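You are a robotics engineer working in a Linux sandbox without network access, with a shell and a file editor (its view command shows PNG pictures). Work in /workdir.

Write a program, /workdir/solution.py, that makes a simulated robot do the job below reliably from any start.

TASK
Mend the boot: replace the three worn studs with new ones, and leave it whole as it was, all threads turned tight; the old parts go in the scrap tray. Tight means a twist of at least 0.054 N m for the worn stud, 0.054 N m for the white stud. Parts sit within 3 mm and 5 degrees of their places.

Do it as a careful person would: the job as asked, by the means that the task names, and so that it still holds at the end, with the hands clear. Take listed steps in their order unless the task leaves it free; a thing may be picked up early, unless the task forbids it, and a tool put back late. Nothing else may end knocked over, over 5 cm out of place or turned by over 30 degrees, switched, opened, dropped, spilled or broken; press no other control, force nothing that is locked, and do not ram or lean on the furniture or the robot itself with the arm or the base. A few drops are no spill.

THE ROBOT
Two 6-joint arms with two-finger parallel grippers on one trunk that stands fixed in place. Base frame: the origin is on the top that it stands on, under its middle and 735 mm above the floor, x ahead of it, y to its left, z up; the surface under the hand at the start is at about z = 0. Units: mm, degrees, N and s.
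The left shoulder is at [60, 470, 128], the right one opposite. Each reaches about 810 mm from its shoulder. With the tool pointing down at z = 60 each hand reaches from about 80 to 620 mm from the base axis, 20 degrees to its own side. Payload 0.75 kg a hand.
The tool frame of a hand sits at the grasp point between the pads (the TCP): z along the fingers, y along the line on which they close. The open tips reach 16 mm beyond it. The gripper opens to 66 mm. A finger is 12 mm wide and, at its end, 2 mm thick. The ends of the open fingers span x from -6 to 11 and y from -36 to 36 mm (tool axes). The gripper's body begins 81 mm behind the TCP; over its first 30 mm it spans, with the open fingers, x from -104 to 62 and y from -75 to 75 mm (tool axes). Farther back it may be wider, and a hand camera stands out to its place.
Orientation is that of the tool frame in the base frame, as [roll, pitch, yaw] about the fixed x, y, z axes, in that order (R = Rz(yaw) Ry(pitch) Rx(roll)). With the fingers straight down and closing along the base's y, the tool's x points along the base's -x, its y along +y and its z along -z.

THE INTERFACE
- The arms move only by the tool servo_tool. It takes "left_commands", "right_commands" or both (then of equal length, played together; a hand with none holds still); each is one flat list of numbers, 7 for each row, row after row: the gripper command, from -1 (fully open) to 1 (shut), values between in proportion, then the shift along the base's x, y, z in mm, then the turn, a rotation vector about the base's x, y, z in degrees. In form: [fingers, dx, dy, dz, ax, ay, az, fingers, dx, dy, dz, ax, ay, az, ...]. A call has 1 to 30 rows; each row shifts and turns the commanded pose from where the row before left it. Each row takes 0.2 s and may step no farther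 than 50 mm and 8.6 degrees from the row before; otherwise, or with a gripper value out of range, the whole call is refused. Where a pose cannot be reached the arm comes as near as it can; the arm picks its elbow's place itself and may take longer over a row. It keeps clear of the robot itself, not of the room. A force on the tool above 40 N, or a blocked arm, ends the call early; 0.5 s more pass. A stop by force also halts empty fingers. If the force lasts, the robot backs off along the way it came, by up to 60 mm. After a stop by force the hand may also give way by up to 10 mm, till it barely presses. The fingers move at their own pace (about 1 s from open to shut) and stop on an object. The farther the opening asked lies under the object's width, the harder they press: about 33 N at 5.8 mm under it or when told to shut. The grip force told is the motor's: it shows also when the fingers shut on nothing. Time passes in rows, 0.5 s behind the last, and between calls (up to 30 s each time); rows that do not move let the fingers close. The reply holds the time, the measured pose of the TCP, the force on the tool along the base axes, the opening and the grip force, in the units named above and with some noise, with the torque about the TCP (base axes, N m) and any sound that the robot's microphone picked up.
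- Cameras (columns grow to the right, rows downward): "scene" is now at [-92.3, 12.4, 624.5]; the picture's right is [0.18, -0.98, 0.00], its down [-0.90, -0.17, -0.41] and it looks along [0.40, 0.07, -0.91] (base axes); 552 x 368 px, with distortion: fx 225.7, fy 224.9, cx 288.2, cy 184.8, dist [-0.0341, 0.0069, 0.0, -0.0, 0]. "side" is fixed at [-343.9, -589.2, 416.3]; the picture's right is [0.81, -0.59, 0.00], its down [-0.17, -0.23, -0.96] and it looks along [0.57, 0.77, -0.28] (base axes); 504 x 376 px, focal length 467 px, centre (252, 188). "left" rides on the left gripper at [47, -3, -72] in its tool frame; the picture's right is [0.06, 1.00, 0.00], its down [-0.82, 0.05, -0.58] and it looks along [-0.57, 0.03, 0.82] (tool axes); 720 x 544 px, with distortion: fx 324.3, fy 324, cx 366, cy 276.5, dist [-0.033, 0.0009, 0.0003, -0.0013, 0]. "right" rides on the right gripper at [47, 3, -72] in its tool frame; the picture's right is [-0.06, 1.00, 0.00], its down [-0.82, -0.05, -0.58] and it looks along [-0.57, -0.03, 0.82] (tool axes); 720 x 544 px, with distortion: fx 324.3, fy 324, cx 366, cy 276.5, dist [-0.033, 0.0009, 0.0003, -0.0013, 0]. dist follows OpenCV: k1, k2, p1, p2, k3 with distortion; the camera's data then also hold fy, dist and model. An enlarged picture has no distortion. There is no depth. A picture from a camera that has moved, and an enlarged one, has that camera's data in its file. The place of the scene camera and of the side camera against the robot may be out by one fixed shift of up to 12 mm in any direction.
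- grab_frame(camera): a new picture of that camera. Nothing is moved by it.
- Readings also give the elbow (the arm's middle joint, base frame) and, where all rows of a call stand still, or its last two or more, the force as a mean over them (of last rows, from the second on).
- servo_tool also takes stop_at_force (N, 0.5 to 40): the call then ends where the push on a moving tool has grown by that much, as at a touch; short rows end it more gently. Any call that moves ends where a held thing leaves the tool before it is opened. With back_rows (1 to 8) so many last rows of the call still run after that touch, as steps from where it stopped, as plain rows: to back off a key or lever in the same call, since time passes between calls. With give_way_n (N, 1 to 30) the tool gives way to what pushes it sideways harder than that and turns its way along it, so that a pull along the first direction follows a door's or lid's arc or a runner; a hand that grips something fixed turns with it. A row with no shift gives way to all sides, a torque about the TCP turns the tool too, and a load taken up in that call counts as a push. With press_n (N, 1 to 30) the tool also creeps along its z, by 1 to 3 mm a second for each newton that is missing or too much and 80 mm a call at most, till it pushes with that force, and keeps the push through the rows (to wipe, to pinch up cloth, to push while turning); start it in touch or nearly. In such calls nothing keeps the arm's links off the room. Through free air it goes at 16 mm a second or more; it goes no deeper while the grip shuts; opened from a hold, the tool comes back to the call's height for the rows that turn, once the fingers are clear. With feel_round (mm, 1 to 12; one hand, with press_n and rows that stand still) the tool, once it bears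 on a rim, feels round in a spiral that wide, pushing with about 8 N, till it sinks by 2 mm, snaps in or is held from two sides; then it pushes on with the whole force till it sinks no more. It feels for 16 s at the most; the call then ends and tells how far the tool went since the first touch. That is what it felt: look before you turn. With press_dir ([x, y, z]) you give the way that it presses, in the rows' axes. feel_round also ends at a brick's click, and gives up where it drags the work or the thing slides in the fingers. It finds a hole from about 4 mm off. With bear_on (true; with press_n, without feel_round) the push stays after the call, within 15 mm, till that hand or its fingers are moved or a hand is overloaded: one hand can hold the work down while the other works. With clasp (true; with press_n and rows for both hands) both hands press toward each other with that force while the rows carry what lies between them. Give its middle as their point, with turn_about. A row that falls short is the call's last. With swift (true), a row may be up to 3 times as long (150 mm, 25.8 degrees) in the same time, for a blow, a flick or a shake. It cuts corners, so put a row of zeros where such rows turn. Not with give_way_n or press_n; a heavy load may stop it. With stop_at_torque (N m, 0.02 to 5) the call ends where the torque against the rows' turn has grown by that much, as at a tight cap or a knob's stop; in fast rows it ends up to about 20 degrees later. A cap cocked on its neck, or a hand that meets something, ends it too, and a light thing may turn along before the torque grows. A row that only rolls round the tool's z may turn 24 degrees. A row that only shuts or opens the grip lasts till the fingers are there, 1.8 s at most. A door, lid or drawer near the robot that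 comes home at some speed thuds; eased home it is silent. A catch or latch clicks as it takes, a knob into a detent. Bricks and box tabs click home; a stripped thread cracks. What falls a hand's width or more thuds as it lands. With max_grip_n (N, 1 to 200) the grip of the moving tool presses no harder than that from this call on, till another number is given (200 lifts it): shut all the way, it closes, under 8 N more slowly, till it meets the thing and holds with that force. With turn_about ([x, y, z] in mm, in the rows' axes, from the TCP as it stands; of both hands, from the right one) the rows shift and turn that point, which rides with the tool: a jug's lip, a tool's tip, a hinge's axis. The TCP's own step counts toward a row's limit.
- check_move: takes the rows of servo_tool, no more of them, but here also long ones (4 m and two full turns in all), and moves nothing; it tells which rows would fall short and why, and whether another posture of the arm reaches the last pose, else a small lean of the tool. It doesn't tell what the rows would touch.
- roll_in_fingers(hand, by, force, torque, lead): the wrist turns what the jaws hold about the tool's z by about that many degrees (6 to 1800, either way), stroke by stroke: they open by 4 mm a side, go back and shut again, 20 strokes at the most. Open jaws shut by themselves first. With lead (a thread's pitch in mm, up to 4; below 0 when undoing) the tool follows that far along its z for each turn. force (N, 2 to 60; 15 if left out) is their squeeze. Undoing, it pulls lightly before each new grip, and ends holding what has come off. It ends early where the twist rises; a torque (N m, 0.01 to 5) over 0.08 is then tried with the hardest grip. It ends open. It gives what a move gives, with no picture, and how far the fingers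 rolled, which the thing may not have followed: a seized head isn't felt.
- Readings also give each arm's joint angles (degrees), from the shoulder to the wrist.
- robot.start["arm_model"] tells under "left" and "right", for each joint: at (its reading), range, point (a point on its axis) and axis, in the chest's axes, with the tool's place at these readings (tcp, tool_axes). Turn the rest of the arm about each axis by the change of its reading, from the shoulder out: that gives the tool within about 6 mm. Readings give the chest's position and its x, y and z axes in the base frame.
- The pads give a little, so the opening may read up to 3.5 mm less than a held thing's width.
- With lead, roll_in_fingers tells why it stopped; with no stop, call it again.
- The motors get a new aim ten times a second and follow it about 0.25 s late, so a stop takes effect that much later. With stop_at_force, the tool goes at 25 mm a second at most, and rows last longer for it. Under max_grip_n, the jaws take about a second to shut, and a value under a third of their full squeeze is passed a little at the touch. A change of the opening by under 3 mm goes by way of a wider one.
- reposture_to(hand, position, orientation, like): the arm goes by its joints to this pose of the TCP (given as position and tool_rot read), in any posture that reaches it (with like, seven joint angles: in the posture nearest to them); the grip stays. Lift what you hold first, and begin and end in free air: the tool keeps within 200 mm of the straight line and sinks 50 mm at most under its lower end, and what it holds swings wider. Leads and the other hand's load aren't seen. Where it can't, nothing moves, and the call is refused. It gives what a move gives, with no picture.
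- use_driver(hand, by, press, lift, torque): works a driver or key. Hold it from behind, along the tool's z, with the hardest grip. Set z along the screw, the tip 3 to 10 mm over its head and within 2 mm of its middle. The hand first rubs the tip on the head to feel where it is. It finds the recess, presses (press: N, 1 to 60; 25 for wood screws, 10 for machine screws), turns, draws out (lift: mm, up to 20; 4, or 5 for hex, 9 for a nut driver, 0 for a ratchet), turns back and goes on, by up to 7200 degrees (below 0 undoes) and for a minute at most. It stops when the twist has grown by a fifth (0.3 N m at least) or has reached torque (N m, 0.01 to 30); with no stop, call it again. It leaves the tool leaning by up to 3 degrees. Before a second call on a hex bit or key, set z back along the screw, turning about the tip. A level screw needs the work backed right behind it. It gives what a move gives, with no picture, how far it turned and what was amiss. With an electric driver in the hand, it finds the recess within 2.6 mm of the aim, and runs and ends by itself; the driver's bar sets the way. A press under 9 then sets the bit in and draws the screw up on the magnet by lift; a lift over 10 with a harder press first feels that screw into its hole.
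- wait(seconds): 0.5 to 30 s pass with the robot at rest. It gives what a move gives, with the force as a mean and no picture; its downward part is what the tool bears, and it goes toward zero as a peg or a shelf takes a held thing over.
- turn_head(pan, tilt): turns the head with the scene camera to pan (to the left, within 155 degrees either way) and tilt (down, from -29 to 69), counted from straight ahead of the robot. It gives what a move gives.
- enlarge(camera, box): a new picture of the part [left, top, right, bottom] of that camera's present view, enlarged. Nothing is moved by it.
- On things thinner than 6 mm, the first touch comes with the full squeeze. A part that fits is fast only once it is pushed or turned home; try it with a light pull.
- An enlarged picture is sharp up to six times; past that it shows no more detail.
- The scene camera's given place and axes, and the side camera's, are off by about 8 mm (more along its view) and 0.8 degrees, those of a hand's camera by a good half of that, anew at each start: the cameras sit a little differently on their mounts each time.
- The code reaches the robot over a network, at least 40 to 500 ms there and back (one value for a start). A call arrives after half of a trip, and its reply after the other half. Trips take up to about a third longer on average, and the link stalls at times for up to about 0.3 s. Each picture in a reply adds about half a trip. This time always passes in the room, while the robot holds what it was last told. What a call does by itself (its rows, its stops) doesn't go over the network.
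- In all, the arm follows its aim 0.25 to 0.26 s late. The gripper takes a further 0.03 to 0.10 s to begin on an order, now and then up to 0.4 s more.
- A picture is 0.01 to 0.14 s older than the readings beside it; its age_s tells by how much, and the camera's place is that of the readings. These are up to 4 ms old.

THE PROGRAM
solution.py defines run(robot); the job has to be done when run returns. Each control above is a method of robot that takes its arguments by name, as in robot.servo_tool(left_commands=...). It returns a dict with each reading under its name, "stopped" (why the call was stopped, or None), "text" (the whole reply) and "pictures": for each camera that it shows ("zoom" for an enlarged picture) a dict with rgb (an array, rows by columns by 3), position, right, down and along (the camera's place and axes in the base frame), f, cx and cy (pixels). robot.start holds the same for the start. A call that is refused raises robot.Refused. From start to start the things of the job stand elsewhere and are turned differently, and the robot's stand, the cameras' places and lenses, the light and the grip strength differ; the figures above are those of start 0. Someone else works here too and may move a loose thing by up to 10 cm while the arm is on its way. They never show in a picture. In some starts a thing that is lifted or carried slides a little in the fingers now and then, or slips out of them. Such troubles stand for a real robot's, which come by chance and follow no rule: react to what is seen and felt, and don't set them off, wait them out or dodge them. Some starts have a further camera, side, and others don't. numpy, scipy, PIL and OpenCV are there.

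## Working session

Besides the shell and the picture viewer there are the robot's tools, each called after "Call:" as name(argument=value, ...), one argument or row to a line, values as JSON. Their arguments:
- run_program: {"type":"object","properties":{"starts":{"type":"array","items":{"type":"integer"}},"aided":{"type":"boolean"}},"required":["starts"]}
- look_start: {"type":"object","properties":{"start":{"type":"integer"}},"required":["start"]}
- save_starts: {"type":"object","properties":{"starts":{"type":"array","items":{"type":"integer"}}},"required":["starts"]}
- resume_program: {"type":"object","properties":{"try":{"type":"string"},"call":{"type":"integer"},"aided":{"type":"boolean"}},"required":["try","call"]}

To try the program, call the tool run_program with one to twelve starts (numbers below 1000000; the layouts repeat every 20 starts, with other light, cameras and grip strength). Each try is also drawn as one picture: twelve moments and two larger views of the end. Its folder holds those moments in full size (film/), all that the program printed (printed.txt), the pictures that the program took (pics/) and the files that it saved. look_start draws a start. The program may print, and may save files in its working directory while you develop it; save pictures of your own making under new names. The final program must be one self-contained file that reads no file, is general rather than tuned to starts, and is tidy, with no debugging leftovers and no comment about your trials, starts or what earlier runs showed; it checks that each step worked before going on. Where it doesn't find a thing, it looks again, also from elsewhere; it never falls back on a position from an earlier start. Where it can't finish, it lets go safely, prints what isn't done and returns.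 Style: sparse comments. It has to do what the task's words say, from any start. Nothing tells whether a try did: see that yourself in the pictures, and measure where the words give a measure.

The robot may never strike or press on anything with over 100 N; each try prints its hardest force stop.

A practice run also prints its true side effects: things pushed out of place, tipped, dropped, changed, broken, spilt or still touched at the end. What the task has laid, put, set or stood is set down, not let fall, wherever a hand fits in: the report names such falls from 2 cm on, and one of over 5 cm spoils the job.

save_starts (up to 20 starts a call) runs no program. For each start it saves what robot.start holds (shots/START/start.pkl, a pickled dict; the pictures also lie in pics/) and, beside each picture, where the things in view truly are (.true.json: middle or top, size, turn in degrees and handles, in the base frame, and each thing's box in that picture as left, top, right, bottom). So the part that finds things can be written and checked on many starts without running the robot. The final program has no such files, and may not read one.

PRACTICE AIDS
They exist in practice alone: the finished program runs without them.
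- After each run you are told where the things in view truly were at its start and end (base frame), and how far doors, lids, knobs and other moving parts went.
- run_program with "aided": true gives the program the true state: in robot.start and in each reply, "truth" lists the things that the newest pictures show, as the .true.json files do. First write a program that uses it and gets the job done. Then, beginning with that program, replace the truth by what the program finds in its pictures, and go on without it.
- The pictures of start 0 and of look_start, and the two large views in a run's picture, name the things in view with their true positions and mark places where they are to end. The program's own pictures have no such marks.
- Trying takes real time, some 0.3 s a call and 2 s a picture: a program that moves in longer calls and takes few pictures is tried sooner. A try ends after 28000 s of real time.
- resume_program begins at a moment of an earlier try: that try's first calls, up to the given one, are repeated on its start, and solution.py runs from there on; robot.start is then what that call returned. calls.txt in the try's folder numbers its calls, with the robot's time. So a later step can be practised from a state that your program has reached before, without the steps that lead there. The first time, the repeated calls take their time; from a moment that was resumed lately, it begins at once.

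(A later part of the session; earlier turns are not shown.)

```bash
cd /workdir/dev; cat p1.py
```

```text
"""Replaces the worn studs of a football boot with two soft arms, guided by the hand cameras."""
from contextlib import suppress
from itertools import product

import cv2
import numpy as np
from scipy.ndimage import map_coordinates
from scipy.spatial.transform import Rotation

UP = np.array([0.0, 0.0, 1.0])
DOWN = np.diag([-1.0, 1.0, -1.0])

# The parts, in mm. A stud's heights count from the underside of its hexagon.
FLATS, HEX_HEIGHT, SHANK, THREAD, PITCH = 16.4, 8.6, 5.0, 4.6, 1.0
CONES = {"new": [(7.8, HEX_HEIGHT), (5.5, 16.3), (4.0, 18.0)], "worn": [(7.7, HEX_HEIGHT), (6.8, 11.6)]}  # radius, height
BUSH_RADIUS, HOLE_RADIUS, WORN_STUDS = 4.15, 2.7, 3
SOLE_HEIGHT, BLOCK_HEIGHT, TRAY_HEIGHT, TRAY_FLOOR, BOARD_HEIGHT = 134.0, 24.0, 29.0, 12.0, 8.0
SOLE_SEATS = [(-23, -90), (29, -90), (-29, -32), (29, -32), (-21.5, 98), (21.5, 98)]
SOLE_WIDTHS = ([-130, -120, -100, -70, -35, 0, 30, 100, 120, 135], [0, 21, 37, 44, 44, 36, 33, 35, 27, 0])
BLOCK_SEATS = [(0, -47.1), (0, 0), (0, 47.1)]
BLOCK_SIZE, TRAY_SIZE = np.array([40.0, 140.0]), np.array([85.0, 110.0])

# The arms, in mm and degrees, joints from the shoulder out.
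FULL_OPENING, TIP, WRIST, SPAN = 66.0, 16.0, 199.8, 592.0
SAG = np.array([0, -0.9, -0.4, 0, 0, 0])
FRICTION = np.array([0.10, 0.65, 0.15, 0.22, 0.15, 0.15])
JOINTS, STRAIGHT_ELBOW, LINK = [0, 1, 3, 4, 5, 6], 11.3, 303.0
ELBOW_ROOM = {"left": 65.0, "right": 150.0}  # a wall stands close beside the left arm
PINCH = np.array([0.5, 0.0, TIP])
BODY = np.array([(x, side * y, z) for side in (-1, 1) for x, y, z in
                 ((62, 15, -60), (25, 75, -81), (-25, 75, -81), (-104, 25, -81), (-65, 25, -81), (15, 45, -40), (-20, 45, -40))])

# The work: mm, N and N m.
SAFE_HEIGHT, OPEN, GRIP_FORCE = 205.0, 29.0, 20.0
OVER_SOLE, OVER_BLOCK = 3.3, 1.0
PULL, PRESS = 8.0, 5.0
STOP_TORQUE, FINAL_TORQUE, WEDGED = 0.07, 0.13, 0.4

WARM, GREY, BLUE, YELLOW, DARK, EITHER = range(6)
CELL = 3.0
TABLE = np.stack(np.meshgrid(np.arange(-40, 620, CELL), np.arange(-480, 480, CELL), indexing="ij"), -1)


class Trouble(Exception):
    pass


def turn(vector):
    return Rotation.from_rotvec(np.array(vector, float), degrees=True).as_matrix()


def turn_of(matrix):
    return Rotation.from_matrix(matrix).as_rotvec(degrees=True)


def norm(v):
    return np.linalg.norm(v, axis=-1)


def wrap(angle, period=360.0):
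    return (angle + period / 2) % period - period / 2


def ramp(value, low, high):
    return np.clip((value - low) / (high - low), 0, 1).astype(np.float32)


def solve(residuals, start, spread, scale):
    """Robust least squares with a prior of the given spread round zero."""
    x = np.array(start, float)
    for _ in range(3):
        r = residuals(x)
        jacobian = np.array([(residuals(x + d) - r) / 1e-3 for d in np.eye(len(x)) * 1e-3]).T
        weighted = jacobian.T / (1 + (r / scale) ** 2)
        x -= np.linalg.solve(weighted @ jacobian + np.diag(spread ** -2.0), weighted @ r + x / spread ** 2)
    return x


class Camera:
    def __init__(self, picture, place=None, axes=None):
        self.picture = picture
        if place is None:
            place = np.array(picture["position"], float)
            axes = Rotation.from_matrix(np.c_[picture["right"], picture["down"], picture["along"]]).as_matrix()
        self.place, self.axes = place, axes
        self.focal = np.array([picture["f"], picture.get("fy", picture["f"])], float)
        self.centre = np.array([picture["cx"], picture["cy"]], float) - 0.5
        self.dist = np.array(picture.get("dist", np.zeros(5)), float)

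    def carried(self, place, axes):
        return Camera(self.picture, place + axes @ self.place, axes @ self.axes)

    def moved(self, step, pivot):
        spin = turn(step[3:])
        return self.carried(pivot + step[:3] - spin @ pivot, spin)

    def pixels(self, points):
        local = (np.asarray(points, float) - self.place) @ self.axes
        depth = np.maximum(local[..., 2], 1.0)
        x, y = local[..., 0] / depth, local[..., 1] / depth
        r2 = np.minimum(x * x + y * y, 4.0)
        k1, k2, p1, p2 = self.dist[:4]
        radial = 1 + k1 * r2 + k2 * r2 * r2
        bent = [x * radial + 2 * p1 * x * y + p2 * (r2 + 2 * x * x), y * radial + p1 * (r2 + 2 * y * y) + 2 * p2 * x * y]
        return np.stack(bent, -1) * self.focal + self.centre


def ring(radius, height, count, start=0.0):
    angle = np.radians(start) + np.arange(count) * 2 * np.pi / count
    return np.c_[radius * np.cos(angle), radius * np.sin(angle), np.full(count, height)]


def stud_solids(kind, yaw=0.0):
    corner = FLATS / np.sqrt(3)
    return [np.r_[ring(corner, 0, 6, yaw), ring(corner, HEX_HEIGHT, 6, yaw)],
            np.vstack([ring(radius, height, 16) for radius, height in CONES[kind]])]


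def within(polygon, pixels, margin):
    side = np.roll(polygon, -1, 0) - polygon
    outward = side[:, ::-1] * [1, -1] / np.maximum(norm(side), 1e-6)[:, None]
    return (((pixels[:, None] - polygon) * outward).sum(2) < margin).all(1)


def silhouette(camera, solids, gap=2.5):
    """Points on the outline of a union of convex solids, with their outward normals in the picture."""
    hulls = [s[cv2.convexHull(camera.pixels(s).astype(np.float32), returnPoints=False).ravel()] for s in solids]
    polygons = [camera.pixels(h) for h in hulls]
    points, normals = [], []
    for k, (hull, polygon) in enumerate(zip(hulls, polygons)):
        side = np.roll(polygon, -1, 0) - polygon
        run = np.r_[0, np.cumsum(norm(side))]
        at = np.arange(gap / 2, run[-1], max(gap, run[-1] / 200))
        i = np.searchsorted(run, at) - 1
        share = ((at - run[i]) / norm(side)[i])[:, None]
        free = np.ones(len(at), bool)
        for other in polygons[:k] + polygons[k + 1:]:
            free &= ~within(other, polygon[i] + side[i] * share, 0.5)
        points.append((hull[i] + (np.roll(hull, -1, 0) - hull)[i] * share)[free])
        normals.append((side[i, ::-1] * [1, -1] / norm(side)[i, None])[free])
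    return np.vstack(points), np.vstack(normals)


def outlines(camera, parts):
    found = [(*silhouette(camera, solids), layer) for solids, layer in parts]
    return (np.vstack([f[0] for f in found]), np.vstack([f[1] for f in found]),
            np.concatenate([np.full(len(f[0]), f[2]) for f in found]))


def finger_edges(camera, opening):
    """Points on the fingers' straight outer edges in the tool frame, with normals that point into the fingers."""
    lines = [((9.1, 0, TIP), (-1.0, 0, TIP), 8, -1), ((-1.0, 0, TIP), (-17.2, 4.5, TIP - 45), 20, -1),
             ((9.1, 1, TIP), (14.8, 13.5, TIP - 28), 20, 1)]
    points, normals = [], []
    for side in (-1, 1):
        for a, b, count, inward in lines:
            line = (np.linspace(a, b, count + 4)[2:-2] + [0, opening / 2 - 0.1, 0]) * [1, side, 1]
            along = np.diff(camera.pixels(line[[0, -1]]), axis=0)[0]
            points.append(line)
            normals += [along[::-1] * [-1, 1] / norm(along) * inward * side] * count
    return np.vstack(points), np.array(normals), np.full(len(normals), WARM)


def finger_mask(camera, opening):
    mask = np.zeros(camera.picture["rgb"].shape[:2], np.uint8)
    shape = np.array([(9, 0, 16), (-1, 0, 16), (-23, 6, -45), (-23, 80, -45), (16, 80, -18), (16, 16, -18), (9, 1.2, 16)])
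    for side in (-1, 1):
        corners = camera.pixels((shape + [0, opening / 2, 0]) * [1, side, 1])
        cv2.fillPoly(mask, [np.int32(np.clip(corners, -5000, 5000))], 1)
    return cv2.dilate(mask, np.ones((9, 9), np.uint8))


class View:
    """A picture in grey layers, in each of which some of the parts stand out bright; in the last, bright or dark."""

    def __init__(self, camera, mask=None):
        self.camera, self.rgb = camera, cv2.GaussianBlur(camera.picture["rgb"].astype(np.float32), (0, 0), 0.7)
        self.mask = np.zeros(self.rgb.shape[:2], np.uint8) if mask is None else mask
        red, green, blue = self.rgb.transpose(2, 0, 1) + 4
        self.layers = np.array([10 * np.sqrt(red + 1.5 * np.maximum(red - blue, 0)), 120 * np.log(blue / red), 10 * np.sqrt(blue),
                                10 * np.sqrt(green + np.maximum(green - blue, 0)), -10 * np.sqrt(green), 15 * np.sqrt(red)])

    def shows(self, pixels):
        limit = np.array(self.mask.shape[::-1]) - 1
        at = np.int32(np.clip(pixels, 0, limit))
        return ((pixels > 4) & (pixels < limit - 4)).all(-1) & (self.mask[at[..., 1], at[..., 0]] == 0)

    def colours(self, points):
        pixels = self.camera.pixels(points)
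        at = np.int32(pixels[self.shows(pixels)] + 0.5)
        return self.rgb[at[:, 1], at[:, 0]] + 4

    def edges(self, pixels, normals, layers, reach):
        """Offset and steepness of the steepest fall of the picture along each normal."""
        steps = np.arange(-reach - 1, reach + 1.01, 0.5)
        line = pixels[:, None] + normals[:, None] * steps[:, None]
        at = np.array([line + (normals[:, ::-1] * [-k, k])[:, None] for k in (-1, 0, 1)])
        layer = np.broadcast_to(layers[:, None], at.shape[:3])
        profile = map_coordinates(self.layers, [layer, at[..., 1], at[..., 0]], order=1, mode="nearest").mean(0)
        fall = (profile[:, :-4] - profile[:, 4:]) / 2
        fall[layers == EITHER] = abs(fall[layers == EITHER])
        best = np.clip(fall.argmax(1), 1, fall.shape[1] - 2)
        before, peak, after = (fall[np.arange(len(best)), best + k] for k in (-1, 0, 1))
        fraction = np.clip((before - after) / (2 * np.minimum(before - 2 * peak + after, -1e-6)), -1, 1)
        return steps[2:-2][best] + 0.5 * fraction, np.where(peak >= np.maximum(before, after), peak, 0)

    def search(self, model, pivot, width, rolls=range(-4, 5), rises=(0,)):
        """The camera's step, of up to so many mm, that lays the model's outlines roughly on the picture."""
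        soft = [cv2.GaussianBlur(layer, (0, 0), 2.5) for layer in self.layers]
        slope = np.array([np.dstack([cv2.Sobel(s, -1, 1, 0), cv2.Sobel(s, -1, 0, 1)]) / 8 for s in soft])
        slope *= ((1 - self.mask) / (norm(slope) + 1))[..., None]
        slope[:, [0, -1]] = slope[:, :, [0, -1]] = 0
        steps = np.arange(-width, width + 0.1, 1 + width / 60)
        shifts = np.stack(np.meshgrid(steps, steps, [0]), -1).reshape(-1, 1, 3)
        best = (-1.0,)
        for roll in rolls:
            for rise in rises:
                trial = self.camera.moved(np.array([0, 0, rise, 0, 0, roll]), pivot)
                points, normals, layers = (a[::3] for a in model(trial))
                at = np.int32(np.clip(trial.pixels(points - shifts) + 0.5, 0, np.array(self.mask.shape[::-1]) - 1))
                score = -(slope[layers, at[..., 1], at[..., 0]] * normals).sum(2).mean(1)
                if score.max() > best[0]:
                    best = score.max(), np.r_[shifts[score.argmax(), 0] + UP * rise, 0, 0, roll]
        return best[1]

    def fit(self, model, pivot, spread, step=np.zeros(6), reaches=(10, 6, 4, 3, 2, 2)):
        """The camera's step that lays the outlines exactly on the picture, and the share of them that is met."""
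        x, spread = np.r_[step, np.zeros(6)], np.r_[spread, [0.3] * 5, 0.01]  # the last six: blur swells each layer's outlines
        for reach in reaches:
            trial = self.camera.moved(x[:6], pivot)
            outline = model(trial)
            seen = self.shows(trial.pixels(outline[0]))
            if seen.sum() < 15:
                return x[:6], 0.0
            points, normals, layers = (a[seen] for a in outline)
            pixels = trial.pixels(points) + normals * x[6 + layers, None]
            offset, steepness = self.edges(pixels, normals, layers, reach)
            edge, weight = pixels + normals * offset[:, None], ramp(steepness, 0, 6)
            x = solve(lambda x: (((self.camera.moved(x[:6], pivot).pixels(points) - edge) * normals).sum(1) + x[6 + layers]) * weight,
                      x, spread, max(0.5, reach / 4))
        return x[:6], float(((abs(offset) < 1) & (weight > 0.4)).mean())

    def agreement(self, parts):
        points, normals, layers = outlines(self.camera, parts)
        pixels = self.camera.pixels(points)
        seen = self.shows(pixels)
        if seen.sum() < 12:
            return 0.0
        offset, steepness = self.edges(pixels[seen], normals[seen], layers[seen], 3)
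        return float((ramp(steepness, 0, 6) / (1 + offset ** 2)).mean())

    def from_above(self, height):
        pixels = self.camera.pixels(np.dstack([TABLE, np.full(TABLE.shape[:2], height)])).astype(np.float32)
        return cv2.remap(self.rgb, pixels[..., 0], pixels[..., 1], cv2.INTER_LINEAR) + 4, self.shows(pixels)


def match(zones, size, period):
    """The best (score, x, y, yaw) on the table for a thing, given maps of how well each of its zones is suited."""
    steps = np.arange(-size, size + 1, CELL)
    grid = np.stack(np.meshgrid(steps, steps, indexing="ij"), -1)
    best, best_yaw = np.zeros(TABLE.shape[:2]), np.zeros(TABLE.shape[:2])
    for yaw in np.arange(-period / 2, period / 2, 3.0):
        local, score = grid @ turn(UP * yaw)[:2, :2], 1.0
        for suited, zone in zones:
            kernel = zone(local).astype(np.float32)
            score = score * cv2.filter2D(suited, -1, kernel / kernel.sum(), borderType=cv2.BORDER_CONSTANT)
        best, best_yaw = np.maximum(best, score), np.where(score > best, yaw, best_yaw)
    at = np.unravel_index(best.argmax(), best.shape)
    return best[at], *TABLE[at], best_yaw[at]


def beyond(local, size):
    return (abs(local) - size / 2).max(-1)


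def nearest(local, spots):
    return norm(local[..., None, :] - np.array(spots)).min(-1)


def find_boot(view):
    rgb, seen = view.from_above(SOLE_HEIGHT + 4)
    red = rgb[..., 0] / np.percentile(rgb[seen][:, 0], 80)
    dark = ramp(red, 0.66, 0.52) * seen
    spots = ramp(cv2.morphologyEx(red, cv2.MORPH_TOPHAT, np.ones((9, 9))), 0.03, 0.2)

    def past_rim(local):
        return np.maximum(abs(local[..., 0]) - np.interp(local[..., 1], *SOLE_WIDTHS), abs(local[..., 1] - 2.5) - 132.5)

    return match([(dark, lambda p: (past_rim(p) < -3) & (nearest(p, SOLE_SEATS) > 15)),
                  (1 - dark, lambda p: abs(past_rim(p) - 10) < 6),
                  (spots, lambda p: nearest(p, SOLE_SEATS) < 7)], 150, 360)


def find_block(view):
    rgb, seen = view.from_above(BLOCK_HEIGHT - 3)
    hue = np.log(rgb[..., 1] / rgb[..., 2])
    yellow = ramp(hue - np.median(hue[seen]), 0.1, 0.3) * seen
    return match([(yellow, lambda p: (beyond(p, BLOCK_SIZE) < 0) & (nearest(p, BLOCK_SEATS) > 14)),
                  (1 - yellow, lambda p: abs(beyond(p, BLOCK_SIZE) - 10) < 7)], 90, 180)


def find_tray(view):
    rgb, seen = view.from_above(TRAY_HEIGHT)
    light, hue = np.log(rgb[..., 1]), np.log(rgb[..., 0] / rgb[..., 1])
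    lines = cv2.morphologyEx(light, cv2.MORPH_CLOSE, np.ones((5, 5))) - cv2.morphologyEx(light, cv2.MORPH_OPEN, np.ones((5, 5)))
    rim = ramp(lines, 0.04, 0.25) * seen
    plain = ramp(abs(hue - np.percentile(hue[seen], 25)), 0.3, 0.2) * ramp(light - np.percentile(light[seen], 80), -0.9, -0.6) * seen
    floor = cv2.morphologyEx(plain * (1 - rim), cv2.MORPH_CLOSE, cv2.getStructuringElement(cv2.MORPH_ELLIPSE, (11, 11)))
    sides = [lambda p, k=k, s=s: (abs(beyond(p, TRAY_SIZE) + 3) < 3.5) & (s * p[..., k] > TRAY_SIZE[k] / 2 - 7) for k in (0, 1) for s in (-1, 1)]
    return match([(floor, lambda p: beyond(p, TRAY_SIZE) < -16), *[(0.2 + 0.8 * rim, side) for side in sides]], 75, 180)


def scrap_in(view, middle, yaw):
    """The places of the studs in the tray: dark brown rings on its plain floor."""
    grid = np.mgrid[-36:37:1.5, -48:49:1.5, 0:1].reshape(3, -1).T
    spots = grid @ turn(UP * yaw).T + np.r_[middle[:2], TRAY_FLOOR + 8]
    pixels = view.camera.pixels(spots[:, None, None] + [ring(radius, 0, 16) for radius in (6, 7.5, 9, 12.5, 14)])
    light = map_coordinates(np.log(view.rgb + 4) @ [-3, 0, 4], [pixels[..., 1], pixels[..., 0]], order=1, mode="nearest")
    contrast = np.minimum(light[:, 3:].max(1), np.percentile(light, 60)) - light[:, :3].min(1)
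    score = np.percentile(contrast, 20, axis=1) * view.shows(pixels[:, 0]).all(1)
    found = []
    while score.max() > 0.35:
        found.append(spots[score.argmax(), :2])
        score[norm(spots[:, :2] - found[-1]) < 15] = 0
    return found
```

```bash
cd /workdir/dev; cat p2.py
```

```text
from p1 import *  #D
from dbg import *  #D
class Seat:
    """A hole for a stud, and the kind of stud that is in it, if any."""

    def __init__(self, holder, offset):
        self.holder, self.offset = holder, np.array([*offset, 0.0])
        self.kind, self.yaw, self.rise, self.tight = "unknown", 0.0, 0.0, True
        self.lean = {}  # by how much each hand has to lean to work here

    @property
    def place(self):
        return self.holder.place + turn(UP * self.holder.yaw) @ self.offset

    def parts(self):
        if self.kind is None:
            radius, layer = (BUSH_RADIUS, WARM) if self.holder.threaded else (HOLE_RADIUS, DARK)
            return [([ring(radius, 0, 16) + self.place], layer)]
        solids = stud_solids("new" if self.kind == "new" else "worn", self.holder.yaw + self.yaw)
        layer = GREY if not self.holder.threaded else BLUE if self.kind == "new" else WARM
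        return [([s + self.place + UP * self.rise for s in solids], layer)]

    def measure(self, view, name, values):
        """Keeps the one of these values for yaw or rise that suits the picture best."""
        old, scores = getattr(self, name), []
        for value in values:
            setattr(self, name, value)
            scores.append(view.agreement(self.parts()))
        setattr(self, name, values[np.argmax(scores)] if max(scores) > 0.3 else old)
        return max(scores)

    def kind_shown(self, view):
        zones = np.r_[ring(2, 10, 8), ring(5, 10, 16), ring(7, HEX_HEIGHT, 16)] + self.place, ring(3.4, 0, 16) + self.place
        body, bush, ground = (np.log(view.colours(zone)) for zone in (*zones, self.holder.surface()))
        if min(len(body), len(bush), len(ground)) < 12:
            return self.kind
        bright = np.percentile(body[:, 2], 80) - np.median(ground[:, 2])
        body, bush = (np.median(c, 0) - np.median(ground, 0) for c in (body, bush))
        log("   colour", self.offset[:2], self.kind, body, bush, bright - 3 * (body[0] - body[2]))  #D
        if not self.holder.threaded:
            return "new" if body[2] - body[0] > 0.12 else None
        if bush[1] - bush[2] > 0.45 and bush[1] > body[1] + 0.15:
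            return None
        return "new" if bright - 3 * (body[0] - body[2]) > 0.4 else "worn"


class Holder:
    """The boot, or the block that holds the new studs."""

    def __init__(self, name, height, offsets, finder):
        self.name, self.height, self.finder, self.threaded = name, height, finder, name == "boot"
        self.place, self.yaw = None, 0.0
        self.frames = {}  # for each hand that has seen it: that hand's shift and spin
        self.seats = [Seat(self, offset) for offset in offsets]

    def model(self, camera):
        parts = [part for seat in self.seats for part in seat.parts()]
        if not self.threaded:
            corners = np.array([(x, y, 0) for x in (-0.5, 0.5) for y in (-0.5, 0.5)]) * [*BLOCK_SIZE, 0]
            parts.append(([corners @ turn(UP * self.yaw).T + self.place], YELLOW))
        return outlines(camera, parts)

    def surface(self):
        """Points on the holder's top, clear of its seats."""
        wide, long, low = (22, 110, -3) if self.threaded else (16, 66, 0)
        points = np.array([(x, y, low) for x in range(-wide, wide + 1, 4) for y in range(-long, long + 1, 4)])
        points = points[nearest(points[:, :2], [seat.offset[:2] for seat in self.seats]) > 17]
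        return points @ turn(UP * self.yaw).T + self.place

    def holding(self, kind):
        return [seat for seat in self.seats if seat.kind == kind]


class Load:
    """A held stud, placed in the tool's frame: as it was gripped, and as it was last seen."""

    def __init__(self, kind, place, along):
        along = along * [1, 0, 1] / norm(along[[0, 2]])
        self.kind, self.yaw = kind, 0.0
        self.place, self.axes = self.gripped = place * [1, 0, 1], np.c_[np.cross([0, 1, 0], along), [0, 1, 0], along]

    def parts(self):
        hexagon, cone = (solid @ self.axes.T + self.place for solid in stud_solids(self.kind, self.yaw))
        return [([hexagon, cone], EITHER), ([hexagon[6:], cone], EITHER), ([cone[-16:]], EITHER)]

    def centred(self):
        return abs(self.place[0] - PINCH[0]) < 2.5 and abs(self.axes[0, 2]) < np.sin(np.radians(3))

    def measure(self, view, on_flats):
        """Finds how far the stud has slid and turned in the fingers."""
        def score(aside, slide, yaw):
            self.place, self.axes, self.yaw = self.gripped[0] + self.gripped[1] @ [aside, 0, -slide], self.gripped[1], yaw
            return view.agreement(self.parts()) - 0.008 * norm(self.place - before[0])

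        before = self.place, self.axes, self.yaw
        slides, yaws = (range(-4, 10), [0]) if on_flats else (range(2, 16), range(-30, 30, 12))
        best = max(product(np.arange(-5, 5.1, 0.5), slides, yaws), key=lambda trial: score(*trial))
        score(*best)
        parts, pivot = self.parts(), self.place + self.axes[:, 2] * 4
        step, met = view.fit(lambda c: outlines(c, parts), pivot, [0.5, 0.3, 1.5, 0.5, 2, 2], reaches=(4, 3, 2, 2))
        back = turn(step[3:] * [0, 1, 0]).T
        self.place, self.axes = pivot + back @ (self.place - pivot - step[:3]), back @ self.axes
        log("   load", best, step, round(met, 2), self.place, np.degrees(self.axes[0, 2]).round(1))  #D
        if met < 0.4:
            self.place, self.axes, self.yaw = before


class Hand:
    """One arm. Its aim is the commanded joints; shift and spin carry its readings over to what its camera sees."""

    def __init__(self, robot, side):
        self.robot, self.side, self.state = robot, side, robot.start
        model, chest = robot.start["arm_model"][side], np.array(robot.start["chest position"], float)
        self.home = np.array(model["at"])[JOINTS]
        self.points, self.axes = np.array(model["point"])[JOINTS] + chest, np.array(model["axis"])[JOINTS]
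        self.axes /= norm(self.axes)[:, None]
        self.home_pose = np.array(model["tcp"]) + chest, Rotation.from_matrix(np.array(model["tool_axes"]).T).as_matrix()
        self.shoulder = self.points[1]
        camera, (place, axes) = Camera(robot.start["pictures"][side]), self.reading()
        self.mount = axes.T @ (camera.place - place), axes.T @ camera.axes
        self.shift, self.spin = np.zeros(3), np.eye(3)
        self.lag = np.array([SAG - FRICTION, SAG + FRICTION])  # of each joint behind its aim, going down and going up
        self.lags = {}
        self.grip, self.aim = -1.0, None
        self.load = None

    def read(self, name):
        return np.array(self.state[f"{self.side}_{name}"], float)

    def reading(self):
        return self.read("position"), Rotation.from_euler("xyz", self.read("tool_rot"), degrees=True).as_matrix()

    def joints(self):
        return self.inverse(*self.reading(), self.read("joint angles")[JOINTS])

    def pose(self):
        place, axes = self.reading()
        return place + self.shift, self.spin @ axes

    def yaw(self):
        jaws = self.pose()[1][:, 1]
        return np.degrees(np.arctan2(-jaws[0], jaws[1]))

    def bearing(self, place):
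        """The tool's yaw at this place with the wrist unrolled."""
        out, jaws = place - self.shift - self.shoulder, self.spin[:, 1]
        return np.degrees(np.arctan2(out[1], out[0]) + np.arctan2(-jaws[0], jaws[1]))

    def twist(self):
        return -self.read("torque") @ self.reading()[1][:, 2]

    def holds(self):
        return self.grip == 1 and 6 < self.read("grip_width") < 26

    def has_flats(self):
        return FLATS - 1.7 < self.read("grip_width") < FLATS + 0.2

    def forward(self, joints):
        spin, shift, axes, points = np.eye(3), np.zeros(3), [], []
        for axis, point, step in zip(self.axes, self.points, turn(self.axes * (joints - self.home)[:, None])):
            axes.append(spin @ axis)
            points.append(spin @ point + shift)
            spin, shift = spin @ step, shift + spin @ (point - step @ point)
        place = spin @ self.home_pose[0] + shift
        jacobian = np.r_[np.radians(np.cross(axes, place - np.array(points))).T, np.array(axes).T]
        return place, spin @ self.home_pose[1], jacobian

    def inverse(self, place, axes, joints):
        for _ in range(40):
            here, facing, jacobian = self.forward(joints)
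            step = np.linalg.solve(jacobian, np.r_[place - here, turn_of(axes @ facing.T)])
            joints = joints + step / max(1, abs(step[:5]).max() / 12)
            joints[2] = max(joints[2], STRAIGHT_ELBOW + 3)
            if abs(step).max() < 0.01:
                break
        return joints

    def overreach(self, place, axes, slack=0.0):
        """The turn by which the tool has to lean for the arm to neither stretch nor fold too far at this pose, as it is read."""
        level = (place - self.shoulder) * [1, 1, 0]
        level /= norm(level)
        back = np.radians(STRAIGHT_ELBOW) - np.arcsin(min(0.6, ELBOW_ROOM[self.side] / LINK / max(abs(level[1]), 0.01)))
        elbow = self.shoulder + LINK * (np.sin(back) * level + np.cos(back) * UP)
        for centre, span, way in ((self.shoulder, SPAN + slack, 1), (elbow, LINK - slack, -1)):
            out, along = place - centre, axes[:, 2]
            allowed = np.arccos(np.clip((out @ out + WRIST ** 2 - span ** 2) / (2 * norm(out) * WRIST), -1, 1))
            excess, axis = np.arccos(along @ out / norm(out)) - allowed, np.cross(along, out)
            if excess * way > 0:
                return axis / norm(axis) * np.degrees(excess)
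        return np.zeros(3)

    def as_read(self, place, axes):
        return place - self.shift, self.spin.T @ axes

    def reaches(self, place, axes, margin=0.0):
        return not self.overreach(*self.as_read(place, axes), -margin).any()

    def joints_for(self, place, axes):
        place, axes = self.as_read(place, axes)
        joints = self.inverse(place, turn(self.overreach(place, axes)) @ axes, self.joints())
        return np.r_[joints[:5], wrap(joints[5])]

    def call(self, control, **arguments):
        self.state = getattr(self.robot, control)(**arguments)
        held(self)  #D

    def take_aim(self):
        """Commands the pose that the arm is in, so that the command is known."""
        self.aim = self.joints() + self.lag.mean(0)
        place, axes, _ = self.forward(self.aim)
        try:
            self.call("reposture_to", hand=self.side, position=place.tolist(), like=self.read("joint angles").tolist(),
                      orientation=Rotation.from_matrix(axes).as_euler("xyz", degrees=True).tolist())
        except self.robot.Refused:
            log("   refused aim")  #D
            self.aim = self.joints()

    def follow(self, aims, **options):
        """Leads the command through these joint angles. Returns why the arm was stopped, if it was."""
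        rows, pose = [], self.forward(self.aim)
        for start, end in zip([self.aim, *aims], aims):
            goal, rolling = self.forward(end), abs(end - start)[:5].max() < 0.1
            count = int(max(norm(goal[0] - pose[0]) / 44, norm(turn_of(goal[1] @ pose[1].T)) / (22 if rolling else 8))) + 1
            for joints in np.linspace(start, end, count + 1)[1:]:
                goal = self.forward(joints)
                rows.append([self.grip, *(goal[0] - pose[0]), *turn_of(goal[1] @ pose[1].T)])
                pose = goal
        for first in range(0, len(rows), 30):
            self.call("servo_tool", **{f"{self.side}_commands": np.ravel(rows[first:first + 30]).tolist()}, **options)
            stopped = self.state["stopped"]
            if stopped:
                log("   STOP", stopped)  #D
                self.take_aim()
                return stopped
        self.aim = np.array(aims[-1])
        return None

    def move(self, aims):
        stopped = self.follow(aims)
        if stopped:
            raise Trouble(f"the {self.side} arm was {stopped}")

    def set_opening(self, opening, **options):
        self.grip = float(np.clip(1 - 2 * opening / FULL_OPENING, -1, 1))
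        self.follow([self.aim], **options)

    def rolled(self, angle):
        """Aims that roll the tool about its own axis by this angle of its joint."""
        return list(np.linspace(self.aim, self.aim + np.eye(6)[5] * angle, int(abs(angle) / 21) + 2)[1:])

    def travel(self, place, axes, pace=35.0):
        goal = self.joints_for(place, axes) + self.lag.mean(0)
        path = self.rolled(goal[5] - self.aim[5]) if abs(goal[5] - self.aim[5]) > 45 else [self.aim]
        start, end = self.forward(path[-1])[0], self.forward(goal)[0]
        shares = np.linspace(0, 1, int(norm(end - start) / pace) + 3)[1:]
        for share, joints in [(s, path[-1] + (goal - path[-1]) * s) for s in (*shares[:-1], shares[-2:].mean(), 1)]:
            point, facing = start + (end - start) * share, self.forward(joints)[1]
            path.append(self.inverse(point, turn(self.overreach(point, facing, 1.5)) @ facing, joints))
        self.move(path)

    def gap_to(self, place, axes):
        (place, axes), (here, facing) = self.as_read(place, axes), self.reading()
        return np.r_[place - here, turn_of(turn(self.overreach(place, axes)) @ axes @ facing.T)]

    def led(self, wanted):
        """Aims that lead the joints through their friction and on by these angles."""
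        start = self.joints()
        lag = np.where(wanted == 0, self.lag.mean(0), np.where(wanted > 0, self.lag[1], self.lag[0]))
        count = int(np.ceil(max(2, norm((self.forward(start)[2] @ wanted)[:3]) / 4, abs(wanted).max() / 2)))
        return [start + lag + wanted * share for share in (*np.sin(np.linspace(0, np.pi / 2, count + 1)[1:]), 1)]

    def by_joints(self, used, gap):
        """The angles by which only these joints close the first so many parts of the gap."""
        wanted = np.zeros(6)
        wanted[used] = np.linalg.solve(self.forward(self.joints())[2][:len(used), used], gap[:len(used)])
        return wanted

    def push(self, height):
        """Pulls up or presses down by a spring's worth of so many mm. Returns how far the tool rose."""
        before, wanted = self.read("position"), self.by_joints([1, 3, 4], UP * height)
        self.move(self.led(wanted * (abs(wanted) > 0.2)))
        log("   push", round(height, 1), round((self.read("position") - before)[2], 1), self.read("grip_width"))  #D
        return (self.read("position") - before)[2]

    def lifts_freely(self):
        rises = []
        while len(rises) < 4 and sum(rises) < PULL and min(rises, default=1) >= 1:
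            rises.append(self.push(PULL))
        return min(rises) >= 1

    def relax(self):
        self.move([self.joints() + self.lag.mean(0)])

    def let_go(self, opening=OPEN, relax=True):
        if relax:
            self.relax()
        self.load = None
        self.set_opening(opening)

    def learn(self, wanted, short):
        """Corrects the joints' lag by how far they fell short of the wanted angles."""
        change = 0.8 * np.clip(short, -1, 1) - 0.5 * np.clip(short, -0.2, 0.2)
        self.lag += change * np.array([wanted <= 0, wanted >= 0])
        middle = np.clip(self.lag.mean(0), SAG - 1.2, SAG + 1.2)
        half = np.clip((self.lag[1] - self.lag[0]) / 2, 0.3 * FRICTION, FRICTION + 0.6)
        self.lag[:] = middle - half, middle + half

    def recall_lag(self, place):
        self.lag = self.lags.setdefault(round(norm((place - self.shoulder)[:2]) / 100), self.lag.copy())

    def settle(self, place, axes, across=0.6, along=1.2, lean=1.2):
        """Short moves, each with as few joints as will do, until the tool is at this pose."""
        def miss(gap):
            return max(norm(gap[:2]) / across, abs(gap[2]) / along, norm(gap[3:5]) / lean, abs(gap[5]) / 3)

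        lag = self.lag.copy()
        for attempt in range(12):
            gap, start = self.gap_to(place, axes), self.joints()
            if miss(gap) < 1 + max(0, attempt - 5) / 6:
                log("   settled", attempt, gap)  #D
                return
            options = [self.by_joints(used, gap) for used in ([3, 4], [1, 3, 4])]
            options = [wanted for wanted in options if miss(gap - self.forward(start)[2] @ wanted) < 0.9]
            wanted = options[0] if options else self.joints_for(place, axes) - start
            wanted[abs(wanted) < 0.05] = 0
            self.move(self.led(wanted) + [start + wanted + self.lag.mean(0)])
            log("      try", attempt, gap[:3], "want", wanted, "got", self.joints() - start, "lag", self.lag[:, [1, 2, 4]].T.ravel(), "q", start[1:3])  #D
            self.learn(wanted, start + wanted - self.joints())
        log("   unsettled", gap, self.lag)  #D
        self.lag[:] = lag
        raise Trouble(f"the {self.side} hand does not get to its place")

    def snapshot(self):
        return Camera(self.robot.grab_frame(camera=self.side)["pictures"][self.side], *self.mount)

    def calibrate(self):
        """Finds how the camera sits on its mount from the fingers' edges. Returns the share of them that is met."""
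        camera, opening = self.snapshot(), float(self.read("grip_width"))
        step, met = View(camera).fit(lambda c: finger_edges(c, opening), camera.place, [3, 3, 3, 0.1, 0.1, 0.1],
                                     reaches=(30, 25, 15, 8, 4, 3, 2))
        log("mount", self.side, step, met)  #D
        if met > 0.8:
            camera = camera.moved(step, camera.place)
            self.mount = camera.place, camera.axes
        return met

    def view(self):
        """A new picture, placed in the base frame. The pose of a held stud is measured anew in it."""
        camera = self.snapshot()
        view = View(camera, finger_mask(camera, float(self.read("grip_width"))))
        if self.load:
            self.load.measure(view, self.has_flats())
            corners = camera.pixels(np.vstack(self.load.parts()[0][0]))
            cv2.fillConvexPoly(view.mask, cv2.convexHull(np.int32(corners)), 1)
            view.mask = cv2.dilate(view.mask, np.ones((5, 5), np.uint8))
        view.camera = camera.carried(*self.pose())
        return view

    def look(self, holder, width=0, least=0.5):
        """Corrects the hand's pose, by up to so many mm, from a picture of the holder. Returns the picture if it is there."""
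        view, pivot = self.view(), self.pose()[0]
        if width > 30:
            starts, spread = [view.search(holder.model, pivot, width, range(-10, 11, 2), (-10, 0, 10))], [10, 10, 10, 4, 4, 4]
        elif width:
            starts, spread = [view.search(holder.model, pivot, w) for w in (width, width / 3)], [4, 4, 3, 0.7, 0.7, 1.5]
        else:
            starts, spread = [], [1.5, 1.5, 1.5, 0.4, 0.4, 0.6]
        step, met = max((view.fit(holder.model, pivot, spread, start) for start in [np.zeros(6), *starts]), key=lambda fit: fit[1])
        log("look", self.side, holder.name, step, round(met, 2), "->", self.shift + step[:3], turn_of(turn(step[3:]) @ self.spin))  #D
        keep(view, view.camera.moved(step, pivot), holder.model, self)  #D
        if met < least:
            return None
        self.shift, self.spin = self.shift + step[:3], turn(step[3:]) @ self.spin
        holder.frames[self.side] = self.shift, self.spin
        view.camera = view.camera.moved(step, pivot)
        return view
```

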